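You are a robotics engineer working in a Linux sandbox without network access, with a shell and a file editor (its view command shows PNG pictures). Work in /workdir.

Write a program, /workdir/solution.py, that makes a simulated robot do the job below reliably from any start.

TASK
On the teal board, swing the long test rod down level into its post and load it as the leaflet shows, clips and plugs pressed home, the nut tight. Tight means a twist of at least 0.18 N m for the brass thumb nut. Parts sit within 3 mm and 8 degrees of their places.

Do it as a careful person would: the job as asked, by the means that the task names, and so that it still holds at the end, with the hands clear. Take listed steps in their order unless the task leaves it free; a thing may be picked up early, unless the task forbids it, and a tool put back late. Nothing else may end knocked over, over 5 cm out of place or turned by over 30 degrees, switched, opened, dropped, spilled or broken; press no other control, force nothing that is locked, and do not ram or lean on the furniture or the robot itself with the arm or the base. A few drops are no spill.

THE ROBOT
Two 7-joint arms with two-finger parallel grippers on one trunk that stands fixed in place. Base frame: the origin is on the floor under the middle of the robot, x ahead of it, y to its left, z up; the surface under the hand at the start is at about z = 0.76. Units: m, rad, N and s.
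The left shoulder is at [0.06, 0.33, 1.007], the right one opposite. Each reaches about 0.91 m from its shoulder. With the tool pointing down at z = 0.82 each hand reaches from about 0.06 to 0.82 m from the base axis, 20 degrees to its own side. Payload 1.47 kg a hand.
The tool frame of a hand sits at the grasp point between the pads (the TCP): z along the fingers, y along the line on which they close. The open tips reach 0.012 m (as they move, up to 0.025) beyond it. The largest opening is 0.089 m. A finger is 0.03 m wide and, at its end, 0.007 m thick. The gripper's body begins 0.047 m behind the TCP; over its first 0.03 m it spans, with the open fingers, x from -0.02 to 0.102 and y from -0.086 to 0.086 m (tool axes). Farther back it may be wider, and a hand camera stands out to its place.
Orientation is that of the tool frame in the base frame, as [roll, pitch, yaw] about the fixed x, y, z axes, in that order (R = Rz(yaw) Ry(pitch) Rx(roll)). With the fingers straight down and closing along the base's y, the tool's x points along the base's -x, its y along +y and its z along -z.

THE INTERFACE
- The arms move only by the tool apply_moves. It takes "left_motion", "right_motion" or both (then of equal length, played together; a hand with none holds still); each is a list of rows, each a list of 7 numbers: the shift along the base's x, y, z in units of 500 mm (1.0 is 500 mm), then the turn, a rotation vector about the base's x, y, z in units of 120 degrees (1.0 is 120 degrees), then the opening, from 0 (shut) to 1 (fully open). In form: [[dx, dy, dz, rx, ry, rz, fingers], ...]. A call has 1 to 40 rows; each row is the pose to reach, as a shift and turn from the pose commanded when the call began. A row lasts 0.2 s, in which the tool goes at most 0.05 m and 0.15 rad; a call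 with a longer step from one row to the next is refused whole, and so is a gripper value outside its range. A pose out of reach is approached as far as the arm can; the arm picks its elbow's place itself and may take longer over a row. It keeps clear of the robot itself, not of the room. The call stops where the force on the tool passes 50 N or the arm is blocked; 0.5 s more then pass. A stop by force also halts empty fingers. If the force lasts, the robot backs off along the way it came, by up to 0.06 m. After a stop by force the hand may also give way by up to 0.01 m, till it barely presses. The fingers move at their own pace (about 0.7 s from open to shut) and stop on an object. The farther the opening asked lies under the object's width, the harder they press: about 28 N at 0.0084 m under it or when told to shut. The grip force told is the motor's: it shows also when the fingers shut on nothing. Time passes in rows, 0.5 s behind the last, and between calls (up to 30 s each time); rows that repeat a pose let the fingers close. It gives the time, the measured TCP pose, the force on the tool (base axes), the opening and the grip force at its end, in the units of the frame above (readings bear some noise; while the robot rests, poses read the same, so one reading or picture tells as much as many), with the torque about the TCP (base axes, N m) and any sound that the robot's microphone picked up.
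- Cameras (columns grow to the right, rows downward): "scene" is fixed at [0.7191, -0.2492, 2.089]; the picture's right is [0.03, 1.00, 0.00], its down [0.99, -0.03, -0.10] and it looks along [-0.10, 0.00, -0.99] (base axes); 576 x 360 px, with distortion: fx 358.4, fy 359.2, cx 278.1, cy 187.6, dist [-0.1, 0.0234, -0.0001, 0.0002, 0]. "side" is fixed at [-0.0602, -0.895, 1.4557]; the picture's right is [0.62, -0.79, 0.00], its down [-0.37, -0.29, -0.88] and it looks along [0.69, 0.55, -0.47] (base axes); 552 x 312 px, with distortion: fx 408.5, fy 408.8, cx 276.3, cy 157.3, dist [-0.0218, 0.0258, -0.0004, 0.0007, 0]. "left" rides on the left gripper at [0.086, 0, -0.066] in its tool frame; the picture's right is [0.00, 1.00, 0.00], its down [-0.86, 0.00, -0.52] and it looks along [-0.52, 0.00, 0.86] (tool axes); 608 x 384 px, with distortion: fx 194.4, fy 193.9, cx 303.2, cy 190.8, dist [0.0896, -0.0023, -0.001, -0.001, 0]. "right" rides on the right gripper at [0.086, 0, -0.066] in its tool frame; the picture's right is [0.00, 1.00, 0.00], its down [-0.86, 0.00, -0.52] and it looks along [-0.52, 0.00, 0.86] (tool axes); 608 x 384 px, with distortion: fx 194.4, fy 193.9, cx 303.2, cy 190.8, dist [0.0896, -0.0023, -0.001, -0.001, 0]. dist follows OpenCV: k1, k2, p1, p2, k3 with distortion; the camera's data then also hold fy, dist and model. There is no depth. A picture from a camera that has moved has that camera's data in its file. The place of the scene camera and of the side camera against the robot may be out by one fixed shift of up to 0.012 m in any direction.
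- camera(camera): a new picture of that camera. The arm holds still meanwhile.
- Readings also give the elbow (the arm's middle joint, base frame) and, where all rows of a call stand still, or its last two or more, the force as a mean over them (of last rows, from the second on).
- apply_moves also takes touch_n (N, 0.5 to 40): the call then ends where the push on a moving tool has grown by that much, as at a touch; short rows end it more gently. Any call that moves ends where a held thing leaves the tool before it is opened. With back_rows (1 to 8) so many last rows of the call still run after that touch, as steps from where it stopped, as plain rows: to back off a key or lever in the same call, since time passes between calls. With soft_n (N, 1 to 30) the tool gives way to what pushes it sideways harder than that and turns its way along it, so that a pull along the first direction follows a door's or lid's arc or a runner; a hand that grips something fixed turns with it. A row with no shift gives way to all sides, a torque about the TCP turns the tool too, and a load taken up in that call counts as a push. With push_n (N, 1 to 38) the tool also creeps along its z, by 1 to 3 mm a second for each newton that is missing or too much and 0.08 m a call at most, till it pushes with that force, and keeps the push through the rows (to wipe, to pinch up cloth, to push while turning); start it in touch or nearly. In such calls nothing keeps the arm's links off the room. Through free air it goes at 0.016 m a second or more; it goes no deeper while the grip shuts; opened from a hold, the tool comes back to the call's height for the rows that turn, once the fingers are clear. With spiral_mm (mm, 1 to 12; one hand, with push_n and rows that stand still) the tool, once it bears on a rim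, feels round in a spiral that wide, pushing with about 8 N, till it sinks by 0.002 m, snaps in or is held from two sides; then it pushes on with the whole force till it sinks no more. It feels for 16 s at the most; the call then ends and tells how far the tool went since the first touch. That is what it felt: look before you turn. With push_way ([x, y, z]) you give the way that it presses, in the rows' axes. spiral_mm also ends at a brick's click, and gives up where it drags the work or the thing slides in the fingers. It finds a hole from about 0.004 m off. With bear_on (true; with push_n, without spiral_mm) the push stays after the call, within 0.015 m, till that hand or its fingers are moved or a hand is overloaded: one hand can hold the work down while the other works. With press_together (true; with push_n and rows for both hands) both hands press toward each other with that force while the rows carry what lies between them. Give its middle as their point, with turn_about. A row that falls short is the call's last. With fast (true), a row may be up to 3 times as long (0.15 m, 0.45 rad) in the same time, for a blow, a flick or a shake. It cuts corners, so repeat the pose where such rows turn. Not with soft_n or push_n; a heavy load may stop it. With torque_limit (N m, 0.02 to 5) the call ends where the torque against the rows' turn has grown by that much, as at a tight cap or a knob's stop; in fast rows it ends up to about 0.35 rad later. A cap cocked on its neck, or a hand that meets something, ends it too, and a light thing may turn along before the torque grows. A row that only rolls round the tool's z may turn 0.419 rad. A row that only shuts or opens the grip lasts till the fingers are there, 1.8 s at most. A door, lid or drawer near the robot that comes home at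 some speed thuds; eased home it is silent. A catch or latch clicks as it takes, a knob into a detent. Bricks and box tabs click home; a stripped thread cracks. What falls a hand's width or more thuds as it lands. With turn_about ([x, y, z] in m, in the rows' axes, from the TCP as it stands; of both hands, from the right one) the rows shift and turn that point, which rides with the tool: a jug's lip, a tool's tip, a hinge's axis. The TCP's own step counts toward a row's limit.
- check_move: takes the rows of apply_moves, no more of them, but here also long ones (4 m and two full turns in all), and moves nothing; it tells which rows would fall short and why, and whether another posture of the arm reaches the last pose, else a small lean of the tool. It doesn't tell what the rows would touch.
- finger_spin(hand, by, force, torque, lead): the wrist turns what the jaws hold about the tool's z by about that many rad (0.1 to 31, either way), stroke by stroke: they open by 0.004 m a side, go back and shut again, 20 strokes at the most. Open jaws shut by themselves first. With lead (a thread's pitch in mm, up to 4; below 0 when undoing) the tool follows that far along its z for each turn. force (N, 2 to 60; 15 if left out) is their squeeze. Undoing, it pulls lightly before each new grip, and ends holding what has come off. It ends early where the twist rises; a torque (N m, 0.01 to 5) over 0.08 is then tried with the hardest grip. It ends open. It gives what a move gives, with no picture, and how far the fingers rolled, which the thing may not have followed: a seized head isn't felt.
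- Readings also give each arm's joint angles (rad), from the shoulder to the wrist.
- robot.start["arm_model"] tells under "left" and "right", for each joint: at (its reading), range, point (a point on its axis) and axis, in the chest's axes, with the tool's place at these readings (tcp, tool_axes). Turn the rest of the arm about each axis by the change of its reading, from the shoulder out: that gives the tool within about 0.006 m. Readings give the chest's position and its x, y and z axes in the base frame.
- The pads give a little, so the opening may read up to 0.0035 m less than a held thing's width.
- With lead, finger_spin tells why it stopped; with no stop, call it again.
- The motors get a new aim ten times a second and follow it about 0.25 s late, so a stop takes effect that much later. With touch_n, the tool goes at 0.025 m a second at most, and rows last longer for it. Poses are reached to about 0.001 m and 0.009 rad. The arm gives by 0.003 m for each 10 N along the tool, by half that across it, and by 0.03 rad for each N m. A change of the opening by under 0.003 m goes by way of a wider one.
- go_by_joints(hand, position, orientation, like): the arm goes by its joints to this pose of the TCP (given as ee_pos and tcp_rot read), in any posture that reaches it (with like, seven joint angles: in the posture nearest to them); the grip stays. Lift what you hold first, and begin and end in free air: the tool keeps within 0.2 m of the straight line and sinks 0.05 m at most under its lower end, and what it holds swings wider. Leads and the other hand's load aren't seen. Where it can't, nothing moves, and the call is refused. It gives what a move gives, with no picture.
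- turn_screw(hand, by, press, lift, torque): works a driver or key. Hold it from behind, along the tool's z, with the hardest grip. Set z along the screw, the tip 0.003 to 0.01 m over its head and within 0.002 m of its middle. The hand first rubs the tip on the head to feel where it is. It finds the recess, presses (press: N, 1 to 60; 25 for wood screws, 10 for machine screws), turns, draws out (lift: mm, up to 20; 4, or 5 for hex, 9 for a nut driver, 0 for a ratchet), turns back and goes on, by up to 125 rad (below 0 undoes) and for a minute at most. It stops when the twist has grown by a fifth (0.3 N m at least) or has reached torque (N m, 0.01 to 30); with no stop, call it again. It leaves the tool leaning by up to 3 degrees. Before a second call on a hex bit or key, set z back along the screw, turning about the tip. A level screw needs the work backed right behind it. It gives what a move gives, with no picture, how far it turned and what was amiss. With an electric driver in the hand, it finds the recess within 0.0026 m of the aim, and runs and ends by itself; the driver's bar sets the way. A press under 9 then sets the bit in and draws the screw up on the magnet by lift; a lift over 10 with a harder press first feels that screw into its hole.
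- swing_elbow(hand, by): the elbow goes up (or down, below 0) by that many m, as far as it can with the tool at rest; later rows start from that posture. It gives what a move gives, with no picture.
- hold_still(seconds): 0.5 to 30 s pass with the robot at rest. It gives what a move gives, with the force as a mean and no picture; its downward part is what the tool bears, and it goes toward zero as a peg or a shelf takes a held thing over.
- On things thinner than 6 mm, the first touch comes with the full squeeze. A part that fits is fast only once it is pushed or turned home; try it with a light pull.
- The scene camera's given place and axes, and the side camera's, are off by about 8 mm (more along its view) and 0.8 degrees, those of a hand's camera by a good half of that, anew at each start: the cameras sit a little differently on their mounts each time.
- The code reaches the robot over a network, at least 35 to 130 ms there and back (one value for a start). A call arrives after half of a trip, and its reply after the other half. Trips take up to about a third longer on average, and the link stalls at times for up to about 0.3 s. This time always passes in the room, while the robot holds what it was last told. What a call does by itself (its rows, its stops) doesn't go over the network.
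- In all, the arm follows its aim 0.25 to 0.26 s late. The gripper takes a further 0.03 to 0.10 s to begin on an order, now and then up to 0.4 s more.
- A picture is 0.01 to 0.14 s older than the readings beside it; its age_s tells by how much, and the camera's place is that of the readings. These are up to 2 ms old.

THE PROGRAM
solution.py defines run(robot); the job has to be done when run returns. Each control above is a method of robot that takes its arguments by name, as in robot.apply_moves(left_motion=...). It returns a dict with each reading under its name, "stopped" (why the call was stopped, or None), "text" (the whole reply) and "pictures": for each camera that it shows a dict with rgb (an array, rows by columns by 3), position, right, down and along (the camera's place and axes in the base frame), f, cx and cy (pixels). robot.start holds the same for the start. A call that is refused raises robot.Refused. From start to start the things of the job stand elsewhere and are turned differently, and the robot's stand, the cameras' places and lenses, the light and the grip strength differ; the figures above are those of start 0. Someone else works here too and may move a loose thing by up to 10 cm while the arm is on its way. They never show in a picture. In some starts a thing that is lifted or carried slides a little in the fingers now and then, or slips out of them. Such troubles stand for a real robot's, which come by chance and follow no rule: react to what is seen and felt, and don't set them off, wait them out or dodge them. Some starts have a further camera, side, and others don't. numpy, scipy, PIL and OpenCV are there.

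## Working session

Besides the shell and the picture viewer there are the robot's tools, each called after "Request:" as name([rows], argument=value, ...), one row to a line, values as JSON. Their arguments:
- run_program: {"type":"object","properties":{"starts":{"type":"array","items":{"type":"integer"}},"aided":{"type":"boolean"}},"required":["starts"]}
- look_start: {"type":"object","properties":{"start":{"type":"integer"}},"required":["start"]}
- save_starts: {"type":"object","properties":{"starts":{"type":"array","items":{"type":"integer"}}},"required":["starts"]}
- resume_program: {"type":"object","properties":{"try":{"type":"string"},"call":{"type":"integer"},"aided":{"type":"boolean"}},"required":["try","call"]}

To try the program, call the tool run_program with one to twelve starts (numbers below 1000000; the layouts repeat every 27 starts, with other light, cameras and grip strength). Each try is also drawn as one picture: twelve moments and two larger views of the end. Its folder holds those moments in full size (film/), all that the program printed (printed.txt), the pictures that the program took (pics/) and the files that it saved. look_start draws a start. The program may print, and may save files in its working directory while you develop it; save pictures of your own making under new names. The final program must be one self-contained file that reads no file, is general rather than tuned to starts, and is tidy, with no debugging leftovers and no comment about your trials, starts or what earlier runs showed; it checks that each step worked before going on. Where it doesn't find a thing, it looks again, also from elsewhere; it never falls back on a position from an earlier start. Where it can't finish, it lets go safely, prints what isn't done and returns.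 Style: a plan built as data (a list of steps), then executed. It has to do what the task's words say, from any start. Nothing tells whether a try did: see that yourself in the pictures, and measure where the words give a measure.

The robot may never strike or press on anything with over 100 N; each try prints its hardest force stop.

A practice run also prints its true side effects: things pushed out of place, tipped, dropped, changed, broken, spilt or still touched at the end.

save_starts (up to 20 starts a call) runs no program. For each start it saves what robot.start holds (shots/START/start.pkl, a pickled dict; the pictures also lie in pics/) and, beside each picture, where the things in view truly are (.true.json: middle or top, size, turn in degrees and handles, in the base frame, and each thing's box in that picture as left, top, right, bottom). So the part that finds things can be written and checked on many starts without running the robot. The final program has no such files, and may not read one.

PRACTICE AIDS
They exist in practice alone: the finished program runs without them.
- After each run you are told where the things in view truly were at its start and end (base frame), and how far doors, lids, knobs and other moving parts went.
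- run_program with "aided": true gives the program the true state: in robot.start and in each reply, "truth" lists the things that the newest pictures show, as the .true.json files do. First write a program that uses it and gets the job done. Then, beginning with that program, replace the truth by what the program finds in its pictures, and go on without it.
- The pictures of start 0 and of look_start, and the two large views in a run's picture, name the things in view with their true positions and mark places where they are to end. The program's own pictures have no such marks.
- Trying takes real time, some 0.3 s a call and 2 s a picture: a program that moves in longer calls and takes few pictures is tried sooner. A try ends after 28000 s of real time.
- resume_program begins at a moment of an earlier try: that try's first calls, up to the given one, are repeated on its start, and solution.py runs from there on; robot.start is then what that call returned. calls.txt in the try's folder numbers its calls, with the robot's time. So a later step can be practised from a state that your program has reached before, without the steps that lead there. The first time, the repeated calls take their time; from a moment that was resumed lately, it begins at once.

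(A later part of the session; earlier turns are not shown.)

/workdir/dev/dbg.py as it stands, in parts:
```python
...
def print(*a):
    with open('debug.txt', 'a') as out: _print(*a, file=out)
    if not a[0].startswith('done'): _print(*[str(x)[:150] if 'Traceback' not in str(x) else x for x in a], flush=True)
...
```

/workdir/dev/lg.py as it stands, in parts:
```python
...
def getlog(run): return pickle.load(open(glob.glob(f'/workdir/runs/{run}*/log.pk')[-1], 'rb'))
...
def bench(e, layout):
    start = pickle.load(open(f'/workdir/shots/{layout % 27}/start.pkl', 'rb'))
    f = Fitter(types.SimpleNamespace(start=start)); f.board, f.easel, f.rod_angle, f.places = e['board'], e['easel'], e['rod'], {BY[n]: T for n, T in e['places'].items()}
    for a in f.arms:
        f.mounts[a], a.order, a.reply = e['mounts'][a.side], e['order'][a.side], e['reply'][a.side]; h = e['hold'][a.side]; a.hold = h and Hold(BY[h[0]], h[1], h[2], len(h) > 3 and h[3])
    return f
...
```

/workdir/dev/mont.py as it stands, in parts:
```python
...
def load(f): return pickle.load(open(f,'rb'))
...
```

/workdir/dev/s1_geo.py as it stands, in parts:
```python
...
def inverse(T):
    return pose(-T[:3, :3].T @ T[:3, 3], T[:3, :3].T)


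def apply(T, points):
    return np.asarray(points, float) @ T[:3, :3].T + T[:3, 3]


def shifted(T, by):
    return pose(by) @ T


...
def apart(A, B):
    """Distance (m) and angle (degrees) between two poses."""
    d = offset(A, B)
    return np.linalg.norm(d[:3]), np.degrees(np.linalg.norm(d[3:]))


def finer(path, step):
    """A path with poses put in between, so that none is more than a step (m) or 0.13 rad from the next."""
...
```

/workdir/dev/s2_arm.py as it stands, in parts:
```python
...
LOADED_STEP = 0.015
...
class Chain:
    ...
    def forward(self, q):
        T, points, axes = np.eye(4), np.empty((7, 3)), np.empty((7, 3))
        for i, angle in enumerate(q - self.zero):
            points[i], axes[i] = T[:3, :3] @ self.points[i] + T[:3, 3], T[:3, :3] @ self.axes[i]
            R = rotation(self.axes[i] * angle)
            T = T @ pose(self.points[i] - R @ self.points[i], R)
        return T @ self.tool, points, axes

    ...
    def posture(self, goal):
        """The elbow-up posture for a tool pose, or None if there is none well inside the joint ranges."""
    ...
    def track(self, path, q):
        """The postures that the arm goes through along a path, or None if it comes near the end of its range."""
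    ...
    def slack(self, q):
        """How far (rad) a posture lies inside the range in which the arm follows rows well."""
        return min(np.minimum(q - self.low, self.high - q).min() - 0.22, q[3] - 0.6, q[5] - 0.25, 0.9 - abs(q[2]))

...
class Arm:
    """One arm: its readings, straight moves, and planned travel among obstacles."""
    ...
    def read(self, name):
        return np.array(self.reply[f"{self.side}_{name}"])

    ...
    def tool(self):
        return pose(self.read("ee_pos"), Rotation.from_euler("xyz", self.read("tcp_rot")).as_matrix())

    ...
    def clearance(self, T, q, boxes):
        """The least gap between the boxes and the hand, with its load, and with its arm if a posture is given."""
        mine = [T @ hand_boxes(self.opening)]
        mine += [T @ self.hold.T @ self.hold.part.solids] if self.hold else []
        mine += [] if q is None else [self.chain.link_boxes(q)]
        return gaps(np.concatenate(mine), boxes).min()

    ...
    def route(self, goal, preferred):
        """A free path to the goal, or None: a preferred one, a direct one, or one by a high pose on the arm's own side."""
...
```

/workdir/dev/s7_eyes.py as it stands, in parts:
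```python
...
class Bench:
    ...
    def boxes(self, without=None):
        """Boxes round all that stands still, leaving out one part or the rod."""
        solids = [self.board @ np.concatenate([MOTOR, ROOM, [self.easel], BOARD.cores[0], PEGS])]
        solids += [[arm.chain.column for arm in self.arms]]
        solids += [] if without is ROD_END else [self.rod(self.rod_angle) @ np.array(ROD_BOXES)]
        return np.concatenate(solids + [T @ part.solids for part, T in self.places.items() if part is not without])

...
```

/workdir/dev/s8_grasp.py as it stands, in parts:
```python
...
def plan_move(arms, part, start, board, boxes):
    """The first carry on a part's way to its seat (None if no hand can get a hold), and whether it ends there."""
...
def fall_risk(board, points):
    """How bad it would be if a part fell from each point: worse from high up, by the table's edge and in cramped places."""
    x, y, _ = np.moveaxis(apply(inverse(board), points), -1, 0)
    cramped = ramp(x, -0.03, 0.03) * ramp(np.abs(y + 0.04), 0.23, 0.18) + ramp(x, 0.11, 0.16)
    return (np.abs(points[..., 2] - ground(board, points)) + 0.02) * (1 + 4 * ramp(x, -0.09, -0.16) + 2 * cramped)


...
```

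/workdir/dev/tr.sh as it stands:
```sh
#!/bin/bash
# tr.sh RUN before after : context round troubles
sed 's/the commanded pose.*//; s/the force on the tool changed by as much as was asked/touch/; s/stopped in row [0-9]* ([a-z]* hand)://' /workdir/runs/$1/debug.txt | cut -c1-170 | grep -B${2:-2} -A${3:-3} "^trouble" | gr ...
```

```bash
cd /workdir; for r in runs/021_start*; do echo -n "${r: -3}: "; grep -E " spin | resists " $r/debug.txt | sed -E 's/.*spin \[ *[0-9.-]+ +[0-9.-]+ +([0-9.]+) *\] fingers rolled: ([0-9.]+) . strokes: ([0-9]+)/\1 \2(\3)/; s/ . stopped: the twist at the wrist rose to the torque asked for/ T/; s/ . stopped: it turns too hard, or the strokes slip, at about/ S/; s/.*resists (.).* (\[.*\]) J7.*/\1\2/' | tr '\n' '|'; echo; done; grep -l "leant\|hardest" runs/021*/debug.txt; for r in 202 179 188; do echo "=== $r"; dev/tr.sh 021_start$r 5 5 | cut -c1-210; done
```

```text
162: 940.7 16.581(6)|F[-14.0]|937.7 18.5(7)|F[-39.0]|936.2 4.276(4) S 0.27 N m|T[-123.0]|936.8 7.994(6)|T[-127.0]|
164: 939.9 16.057(6)|F[-177.0]|936.4 15.708(6)|F[-38.0]|936.5 4.677(4) T|T[47.0]|937.2 5.62(7) T|T[44.0]|
169: 939.9 19.373(7)|F[-30.0]|938.3 15.708(6)|F[104.0]|937.2 1.955(4) T|T[18.0]|936.9 0.035(2) T|T[17.0]|
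177: 941.1 15.882(6)|F[-11.0]|936.7 18.85(7)|F[-56.0]|938.3 1.518(4) T|T[-163.0]|938.6 0.035(2) T|T[-163.0]|
178: 941.5 16.755(6)|F[-180.0]|937.9 15.708(6)|F[-43.0]|936.7 4.66(5) T|T[75.0]|937.6 0.017(2) T|T[75.0]|
179: 940.7 19.722(7)|F[10.0]|937. 17.645(9) T|T[77.0]|937.6 0.035(2) T|T[77.0]|
183: 941. 20.001(7)|F[78.0]|940. 16.755(6)|F[174.0]|940.3 0.017(2) T|T[162.0]|940.9 0.017(2) T|T[162.0]|
185: 940.8 15.882(6)|F[-117.0]|937.9 18.85(7)|F[-162.0]|937.2 8.954(8)|T[92.0]|936.3 7.994(4)|T[90.0]|
188: 940.7 16.581(6)|F[-120.0]|939.2 18.5(7)|F[-146.0]|938.3 2.723(3) T|T[119.0]|938.4 2.583(5) T|T[117.0]|
202: 939.1 19.199(7)|F[-92.0]|936.5 15.708(6)|F[40.0]|937.1 2.845(4) T|T[-54.0]|937.7 0.035(2) T|T[-55.0]|
=== 202
  [307 #126 p26] inspect weight saddle [-59. 357. 795.] tilt 0 -> [-60. 357. 795.] tilt 0 0.89,1.33 TRUE-est [0.6 0.5 0.3] tilt -0
  [307 #126 p26] plan  right 1.8 [180.   -7.5   0.   10. ] direct
  [325 #131 p27] confirm 1.15
  [337 #139 p28] confirm 1.50
trouble (clip the saddle onto the rod's end): the weight saddle has turned in the fingers
  [355 #145 p28] right {'touch_n': 3} F [-0.8 -1.   0.3] w7.4 [-86.  -2. 827.] tilt 1 |  touch; 
  [370 #153 p30] inspect weight saddle [-86.  -2. 827.] tilt 1 -> [-90.   5. 805.] tilt 0 1.10,1.21 TRUE-est [-0.2 -0.   1.9] tilt -0
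  [370 #153 p30] plan  right 1.4 [ 0.  0.  0. 10.] direct
  [377 #156 p31] confirm 1.15
  [385 #161 p32] confirm 1.57
=== 179
  [298 #122 p27] inspect weight saddle [-46. 386. 771.] tilt 90 -> [-45. 386. 773.] tilt 90 1.27,1.08 TRUE-est [-0.4 -0.2 -2. ] tilt +0
  [298 #122 p27] plan  left 3.8 [270.  -37.5   5.    3.5] stage [-88.  -0. 807.] tilt 0
  [319 #126 p28] confirm 1.19
  [330 #133 p29] confirm 1.69
  [335 #136 p30] hold moved 8.7 1.31 w28.1 TRUE-est [-1.5  0.4  1.2] tilt -13
trouble (clip the saddle onto the rod's end): the weight saddle sits badly in the fingers
  [357 #140 p30] left {'touch_n': 3} F [-0.9 -0.1  0.5] w28.1 [-88.  40. 793.] tilt 90 |  touch; 
  [378 #147 p32] inspect weight saddle [-88.  40. 793.] tilt 90 -> [-89.  36. 784.] tilt 90 1.25,1.27 TRUE-est [-0.2 -0.5 -0.7] tilt -0
  [378 #147 p32] plan  left 3.8 [270. -30.   9.   5.] stage [-88.  -0. 807.] tilt 0
  [392 #150 p33] confirm 1.03
  [403 #157 p34] confirm 1.50
  [407 #160 p35] hold moved 0.8 1.34 w27.7 TRUE-est [-0.9  0.2  0.6] tilt -0
  [425 #167 p36] hold moved 2.8 1.18 w27.7 TRUE-est [-0.3 -0.1  1.3] tilt -4
  [432 #172 p37] hold moved 15.7 1.07 w27.7 TRUE-est [-1.3  0.4 -0.6] tilt -20
trouble (clip the saddle onto the rod's end): the weight saddle sits badly in the fingers
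  [445 #175 p37] left {'touch_n': 3} F [-0.4 -0.3  0.5] w27.7 [-88.  40. 795.] tilt 90 |  touch; 
  [462 #182 p39] inspect weight saddle [-88.  40. 795.] tilt 90 -> [-92.  33. 784.] tilt 90 1.14,1.00 TRUE-est [-0.9  0.2 -1.1] tilt -0
  [462 #182 p39] plan  left 3.8 [270.  -37.5   5.    3.5] stage [-88.  -0. 807.] tilt 0
  [479 #185 p40] confirm 1.14
  [491 #193 p41] confirm 1.69
=== 188
  [601 #247 p50] plan  left 1.4 [0 0 0 2] direct
  [612 #250 p51] confirm 1.09
  [627 #260 p52] confirm 1.10
  [631 #263 p53] hold moved 0.5 0.97 w29.6 TRUE-est [0.4 0.6 0.7] tilt -0
  [639 #264 p53] left {} F [ 0.  -0.2  0.9] w0.1 [-40. 142. 845.] tilt 0 |  the held thing left the tool; 
trouble (put the small weight on it): the small weight slipped out of the fingers
  [657 #273 p56] inspect small weight [-40. 142. 783.] tilt 0 -> [-57. 116. 777.] tilt 0 1.17,0.98 TRUE-est [ 0.  -0.4 -0. ] tilt -0
  [657 #273 p56] plan  left 3.0 [ 0  0 12  2] direct
  [664 #276 p57] confirm 1.06
  [680 #286 p58] confirm 1.11
  [684 #289 p59] hold moved 0.9 0.88 w29.4 TRUE-est [0.3 0.8 0.9] tilt -0
  [693 #290 p59] left {} F [ 0.3  0.3 -0.9] w0.0 [-141.  180.  951.] tilt 18 | heard: thud /  the held thing left the tool; 
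trouble (put the small weight on it): the small weight slipped out of the fingers
  [709 #297 p61] inspect small weight [-141.  180.  781.] tilt 18 -> [-115.  192.  777.] tilt 0 0.97,1.09 TRUE-est [ 0.1 -0.2 -0. ] tilt -0
  [709 #297 p61] plan  left 1.7 [0 0 0 2] direct
  [717 #300 p62] confirm 1.06
  [730 #308 p63] confirm 1.10
  [734 #311 p64] hold moved 0.6 1.00 w29.4 TRUE-est [0.3 0.2 1. ] tilt -0
```

View /workdir/runs/021_start179/film.png

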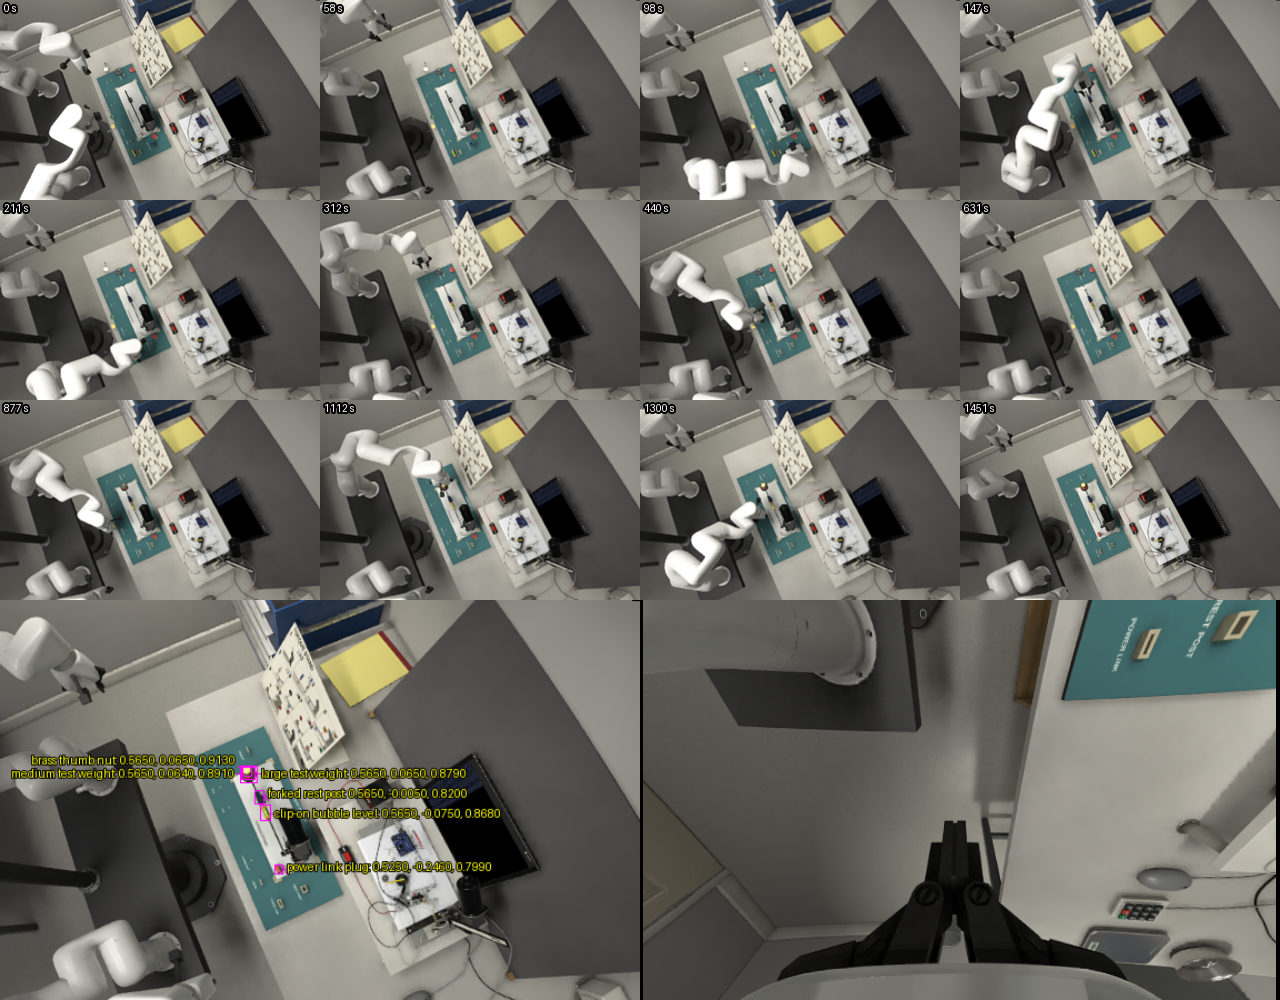

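```bash
cd /workdir; cat > dev/r1.py <<'E'
"""r1.py RUN n : route of the carry after picture n"""
exec(open('/workdir/dev/lg.py').read().split("if __name__")[0])
import time
L = getlog(sys.argv[1]); n = int(sys.argv[2]); layout = int(sys.argv[1].split('start')[1]); e = L[n - 1]
f = bench(e, layout); arm = getattr(f, e['side']); part = arm.hold.part
e0 = L[n - 3]; f0 = bench(e0, layout)
c, direct = plan_move(f0.arms, part, f0.places[part], f0.board, f0.boxes(part))
print(c.arm.side, c.cost, c.grasp.kind, direct)
goal = shifted(shifted(c.goal, -part.proud * Z) @ inverse(arm.hold.T), Z * (part.entry + .007 if direct else .012))
def yaw(T): return np.degrees(np.arctan2(-T[1, 0], -T[0, 0]))
print('from', (arm.tool[:3, 3] - f.board[:3, 3]) * 1000, yaw(arm.tool), arm.read('joint angles'), 'to', (goal[:3, 3] - f.board[:3, 3]) * 1000, yaw(goal), arm.chain.posture(goal))
old = Arm.passable
def passable(self, path, q, boxes):
    r = old(self, path, q, boxes); po = self.chain.track(path, q)
    print('  passable', r, len(path), 'track', po is not None, po is not None and min(self.clearance(T, q, boxes) for T, q in zip(path, po))); return r
Arm.passable = passable
t = time.time(); path = arm.route(goal, functools.partial(low_ways, arm, f.board)); print(time.time() - t)
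for T in path[::4]: print(apply(inverse(f.board) @ T @ arm.hold.T, part.middle) * 1000, round(yaw(T)))
E
python3 dev/r1.py 021_start188 59
```

```text
left 3.0322346685281554 (0, np.int64(0), 12, 2) True
from [-68.96 112.77 821.3 ] 17.6237608599247 [-0.73  0.29  1.07  2.33 -0.4   0.71 -2.2 ] to [ 31.55 141.91 953.8 ] 164.9989400621157 [ 0.22  0.21 -0.    1.82 -0.    1.11 -0.04]
4.927435874938965
[-57.55 116.31 798.  ] 18
[-86.99 166.93 842.21] 43
[-125.29  182.68  924.58] 72
[-188.21  173.54 1001.97] 100
[-271.02  160.27 1056.67] 120
[-143.28  136.55 1043.21] 140
[-10.57 139.38 972.84] 160
```

```bash
cd /workdir; cat > dev/r2.py <<'E'
"""r2.py k : replan all logged carries"""
exec(open('/workdir/dev/lg.py').read().split("if __name__")[0])
import time
used = []
old = Arm.passable
def passable(self, path, q, boxes):
    r = old(self, path, q, boxes); used.append(r); return r
Arm.passable = passable
def carries(pattern):
    for run in sorted(glob.glob(f'/workdir/runs/{pattern}/log.pk'))[int(sys.argv[1])::2]:
        L = pickle.load(open(run, 'rb')); name = run.split('/')[-2]
        for e, g in zip(L, L[1:]):
            s = e['side']
            if g['side'] == s and e['hold'][s] and g['hold'][s] and apart(e['carrier'], g['carrier'])[0] > .02: yield name, e, g
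only = sys.argv[3:]
for name, e, g in carries(sys.argv[2]):
    if only and f'{name[-3:]}:{e["n"]}' not in only: continue
    f = bench(e, int(name.split('start')[1])); arm = getattr(f, e['side']); part = arm.hold.part; used.clear(); t = time.time()
    path = arm.route(g['carrier'], functools.partial(low_ways, arm, f.board))
    if path is None: print(name, e['n'], part.name, 'NONE'); continue
    P = np.array([apply(T @ arm.hold.T, part.middle) for T in finer(path, LOADED_STEP)]); R = fall_risk(f.board, P); loc = apply(inverse(f.board), P) * 1000
    print(f'{name[-3:]}:{e["n"]}', part.name[:8].replace(' ', '_'), e['side'][0], 'LOW' if any(used) else 'FALLBACK', len(used), 'rows', len(P), 'risk sum %.1f max %.2f minx %.0f maxz %.0f' % (R.sum(), R.max(), loc[:, 0].min(), loc[:, 2].max()), 'slack %.2f' % arm.chain.slack(arm.read('joint angles')), '%.0fs' % (time.time() - t), flush=True)
E
(timeout 570 python3 dev/r2.py 0 '0[12][81]_*' > /tmp/p0.txt 2>&1 & timeout 570 python3 dev/r2.py 1 '0[12][81]_*' > /tmp/p1.txt 2>&1; wait); cat /tmp/p0.txt /tmp/p1.txt > /tmp/r2.txt; wc -l /tmp/r2.txt; grep -c LOW /tmp/r2.txt; grep -v LOW /tmp/r2.txt; echo; sort -k12 -n -r /tmp/r2.txt | grep LOW | head -8; sort -k14 -n /tmp/r2.txt | grep LOW | head -8
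```

```text
193 /tmp/r2.txt
178
166:76 power_pl r FALLBACK 1 rows 28 risk sum 2.6 max 0.15 minx -112 maxz 820 slack -0.17 1s
171:23 bubble_l r FALLBACK 2 rows 83 risk sum 58.4 max 1.60 minx -266 maxz 1060 slack -0.23 7s
185:22 bubble_l r FALLBACK 24 rows 99 risk sum 61.4 max 1.57 minx -217 maxz 1055 slack 0.24 8s
185:72 power_pl l FALLBACK 1 rows 34 risk sum 3.9 max 0.16 minx -87 maxz 916 slack -1.23 1s
167:22 bubble_l r FALLBACK 0 rows 70 risk sum 42.6 max 1.58 minx -214 maxz 1056 slack -0.16 8s
167:77 power_pl l FALLBACK 1 rows 88 risk sum 37.1 max 0.95 minx -89 maxz 1248 slack -0.97 3s
170:41 weight_s l FALLBACK 2 rows 60 risk sum 51.8 max 1.66 minx -265 maxz 1073 slack -0.32 3s
170:48 large_we l FALLBACK 2 rows 81 risk sum 58.0 max 1.60 minx -274 maxz 1060 slack -0.72 5s
170:55 medium_w l FALLBACK 2 rows 85 risk sum 58.9 max 1.60 minx -285 maxz 1059 slack -0.81 5s
170:62 small_we l FALLBACK 2 rows 81 risk sum 54.6 max 1.59 minx -265 maxz 1058 slack -0.66 4s
170:71 thumb_nu l FALLBACK 0 rows 84 risk sum 61.2 max 1.60 minx -268 maxz 1059 slack -0.84 11s
172:22 bubble_l r FALLBACK 0 rows 87 risk sum 50.8 max 1.58 minx -264 maxz 1056 slack -0.06 7s
172:84 power_pl l FALLBACK 1 rows 93 risk sum 84.3 max 2.75 minx -187 maxz 1296 slack -1.08 1s
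186:22 bubble_l r FALLBACK 2 rows 92 risk sum 61.7 max 1.57 minx -315 maxz 1055 slack -0.75 3s
188:45 medium_w l FALLBACK 2 rows 29 risk sum 6.0 max 0.43 minx -113 maxz 964 slack -0.43 3s

202:70 thumb_nu l LOW 1 rows 94 risk sum 9.5 max 0.49 minx -150 maxz 948 slack 0.49 2s
202:47 medium_w r LOW 1 rows 42 risk sum 5.3 max 0.48 minx -139 maxz 946 slack 0.37 1s
188:71 thumb_nu l LOW 1 rows 72 risk sum 7.0 max 0.48 minx -98 maxz 948 slack 0.20 4s
187:50 small_we l LOW 1 rows 49 risk sum 5.5 max 0.48 minx -94 maxz 946 slack 0.40 2s
187:43 medium_w l LOW 1 rows 48 risk sum 7.7 max 0.48 minx -149 maxz 946 slack 0.30 2s
186:68 thumb_nu l LOW 1 rows 72 risk sum 8.5 max 0.48 minx -88 maxz 948 slack 0.30 2s
185:36 large_we r LOW 1 rows 50 risk sum 6.3 max 0.48 minx -144 maxz 948 slack 0.53 2s
184:60 thumb_nu r LOW 1 rows 68 risk sum 6.7 max 0.48 minx -66 maxz 948 slack 0.39 4s
179:76 thumb_nu l LOW 1 rows 66 risk sum 8.5 max 0.47 minx -160 maxz 946 slack 0.56 2s
171:51 small_we l LOW 1 rows 35 risk sum 5.8 max 0.47 minx -157 maxz 946 slack 0.33 3s
166:24 bubble_l r LOW 1 rows 48 risk sum 6.5 max 0.36 minx -156 maxz 902 slack 0.40 2s
168:68 thumb_nu r LOW 1 rows 59 risk sum 7.3 max 0.47 minx -156 maxz 949 slack 0.38 2s
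171:44 medium_w l LOW 1 rows 43 risk sum 6.2 max 0.47 minx -155 maxz 946 slack 0.42 3s
181:58 medium_w l LOW 1 rows 54 risk sum 7.3 max 0.47 minx -153 maxz 947 slack 0.41 2s
188:23 bubble_l l LOW 1 rows 80 risk sum 9.3 max 0.37 minx -153 maxz 902 slack 0.54 3s
162:68 thumb_nu l LOW 1 rows 66 risk sum 9.1 max 0.48 minx -151 maxz 949 slack 0.40 5s
```

```bash
cd /workdir; cat > dev/r3.py <<'E'
exec(open('/workdir/dev/lg.py').read().split("if __name__")[0])
for name, ns in [('018_start166', [76]), ('018_start171', [23]), ('021_start185', [22, 72]), ('018_start167', [22, 77]), ('018_start170', [41, 48, 55, 62, 71]), ('018_start172', [22, 84]), ('018_start186', [22]), ('021_start188', [45, 59])]:
    L = getlog(name)
    for n in ns:
        for e in L[n - 1:n + 1]:
            f = bench(e, int(name.split('start')[1])); arm = getattr(f, e['side']); q = arm.read('joint angles'); p = arm.chain.posture(arm.tool)
            if p is None: print(name[-3:], e['n'], q, None); continue
            a, b = arm.chain.forward(q)[1], arm.chain.forward(p)[1]
            print(name[-3:], e['n'], e['side'][0], q, 'ideal', p, 'elbow', ((a[3] - b[3]) * 1000).round(), 'wrist %.0f' % (np.linalg.norm(a[4] - b[4]) * 1000))
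print(arm.chain.low, arm.chain.high)
E
python3 dev/r3.py
```

```text
166 76 r [-0.19  0.31  1.07  2.31 -0.42  0.73  1.98] ideal [ 0.87  0.15  0.    2.32 -0.01  0.67  1.67] elbow [ 59. -49. -11.] wrist 23
166 77 r [-0.52  0.59  1.35  2.32 -0.78  0.92  0.32] ideal [ 0.79  0.14  0.    2.37 -0.03  0.7  -0.22] elbow [ 111. -107.  -46.] wrist 41
171 23 r [ 1.01  0.96 -1.13  1.57  0.66  1.3   1.97] ideal [ 0.21  0.59  0.    1.6  -0.2   1.15  2.5 ] elbow [-27. 146. -67.] wrist 39
171 24 r [ 1.19  0.57 -0.58  1.59  0.18  0.87  0.61] ideal [ 0.74  0.5  -0.02  1.59 -0.21  0.87  0.85] elbow [-39.  46.  -9.] wrist 19
185 22 r [ 0.35  0.33 -0.2   2.24  2.18  0.49 -2.48] ideal [ 0.19  0.32 -0.03  2.23  2.19  0.45 -2.52] elbow [-3. 14. -0.] wrist 3
185 23 r [-1.08 -0.79  1.86  2.2  -0.19  0.15  1.28] ideal [ 0.93  0.29 -0.03  2.07 -1.42  0.67  2.06] elbow [-140.  111.  -71.] wrist 57
185 72 l [-1.16 -0.27  2.13  2.47 -0.98  0.69 -0.78] ideal [ 0.94  0.15  0.05  2.44 -1.18  0.88 -0.66] elbow [-54. -34.  -7.] wrist 8
185 73 l [-1.2  -0.7   2.09  2.18 -0.49  0.21  1.59] ideal [ 1.04  0.39 -0.07  2.08 -1.33  0.62  2.1 ] elbow [-117.  -74.  -43.] wrist 38
167 22 r [ 0.67  0.22 -1.06  2.3   0.36  1.    0.21] ideal [-0.37  0.11 -0.    2.31  0.15  0.96  0.38] elbow [20. 49. -5.] wrist 12
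167 23 r [ 1.84  0.06 -1.39  2.29 -0.13  0.6  -2.58] ideal [ 0.46  0.01  0.    2.29 -0.22  0.61 -2.51] elbow [-7. 14. -0.] wrist 5
167 77 l [ 2.75 -0.98 -1.87  2.3   0.7  -0.11 -1.85] ideal [ 0.73  0.39  0.01  2.18  1.78  0.67 -2.38] elbow [ 135.  156. -103.] wrist 40
167 78 l [ 1.55  1.06 -0.7   1.19  0.04  0.78 -1.93] ideal [ 1.2   0.94 -0.1   1.16 -0.63  0.88 -1.62] elbow [-63. -27. -23.] wrist 24
170 41 l [ 1.73  0.54 -1.22  2.16  0.67  0.9  -1.47] ideal [ 0.58  0.2  -0.    2.2   0.    0.74 -1.  ] elbow [ -70. -112.  -35.] wrist 36
170 42 l [ 1.39  0.85 -1.5   1.87  0.89  1.32 -0.37] ideal [ 0.22  0.21 -0.    1.94  0.    0.99  0.22] elbow [ -18. -185.  -85.] wrist 45
170 48 l [ 1.93  1.28 -1.62  2.25  1.31  1.43 -0.78] ideal [ 0.54  0.13 -0.    2.36 -0.    0.65  0.07] elbow [-125. -234. -197.] wrist 63
170 49 l [ 1.38  1.08 -1.72  1.79  1.06  1.59 -0.72] ideal [ 0.23  0.17 -0.    1.88 -0.    1.09 -0.03] elbow [   0. -218. -135.] wrist 52
170 55 l [ 1.58  1.25 -1.71  2.52  1.27  1.39 -1.02] ideal [-0.04 -0.1  -0.    2.64  0.01  0.61 -0.14] elbow [  26. -277. -197.] wrist 65
170 56 l [ 1.36  1.14 -1.75  1.78  1.1   1.64 -0.74] ideal [ 0.23  0.18  0.    1.87 -0.01  1.1  -0.03] elbow [   5. -222. -148.] wrist 52
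170 62 l [ 0.98  1.3  -1.56  2.04  1.33  1.44 -0.17] ideal [-0.24  0.3  -0.    2.15 -0.    0.69  0.64] elbow [  68. -239. -187.] wrist 60
170 63 l [ 1.37  1.1  -1.73  1.78  1.08  1.62 -0.72] ideal [ 0.22  0.17 -0.    1.87  0.    1.1  -0.03] elbow [   3. -219. -139.] wrist 52
170 71 l [ 1.78  1.59 -1.74  1.75  1.57  1.74 -1.11] ideal [ 0.78  0.47 -0.    1.86 -0.    0.81 -0.37] elbow [-140. -172. -236.] wrist 55
170 72 l [ 1.26  1.46 -1.98  1.77  1.38  1.94 -0.56] ideal [ 0.23  0.16  0.    1.89 -0.    1.08  0.23] elbow [  36. -239. -228.] wrist 59
172 22 r [ 1.02  0.72 -0.96  2.05  0.38  0.36  0.7 ] ideal [ 0.16  0.43 -0.1   2.01 -0.81  0.48  1.54] elbow [-18. 138. -44.] wrist 62
172 23 r [ 1.03  0.22 -0.44  2.13 -0.52  0.42  1.05] ideal [ 0.65  0.21 -0.04  2.12 -0.67  0.46  1.16] elbow [-14.  19.  -1.] wrist 8
172 84 l [-1.09 -1.18  1.98  2.14 -0.06 -0.12  1.41] ideal [ 1.1   0.55 -0.09  1.98 -1.82  0.7   2.46] elbow [-181.  -96. -130.] wrist 76
172 85 l [ 0.6   0.79  0.51  1.48 -1.07  0.91 -1.52] ideal [ 1.06  0.72 -0.12  1.53 -0.58  0.68 -1.74] elbow [ 64.  42. -12.] wrist 17
186 22 r [ 1.87  1.51 -1.65  2.05  1.36  1.38  0.47] ideal [ 0.63  0.28 -0.02  2.14 -0.4   0.68  1.56] elbow [-143.  219. -244.] wrist 79
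186 23 r [ 1.53  1.26 -1.64  1.74  1.32  1.33 -0.23] ideal [ 0.48  0.35 -0.02  1.84 -0.17  0.72  0.58] elbow [ -70.  208. -166.] wrist 61
188 45 l [-1.16 -0.21  1.33  2.57  0.36  0.64  2.1 ] ideal [ 0.14 -0.05 -0.    2.59  0.02  0.6   2.35] elbow [ -8. -59.  -6.] wrist 19
188 46 l [-0.67  0.28  0.99  1.88 -0.26  1.11  0.14] ideal [ 0.22  0.17 -0.    1.88  0.    1.09 -0.04] elbow [15. 56. -7.] wrist 15
188 59 l [-0.73  0.29  1.07  2.33 -0.4   0.71 -2.2 ] ideal [ 0.34  0.14 -0.    2.34  0.    0.66 -2.5 ] elbow [ 25.  69. -10.] wrist 22
188 60 l [-0.5  -0.14  0.67  2.6   0.14  0.66 -2.05] ideal [ 0.16 -0.11 -0.    2.61 -0.    0.65 -1.94] elbow [ -5. -27.  -1.] wrist 9
[-3.05 -2.02 -3.05 -0.05 -3.05 -1.66 -3.05] [3.05 2.06 3.05 3.16 3.05 3.11 3.05]
```

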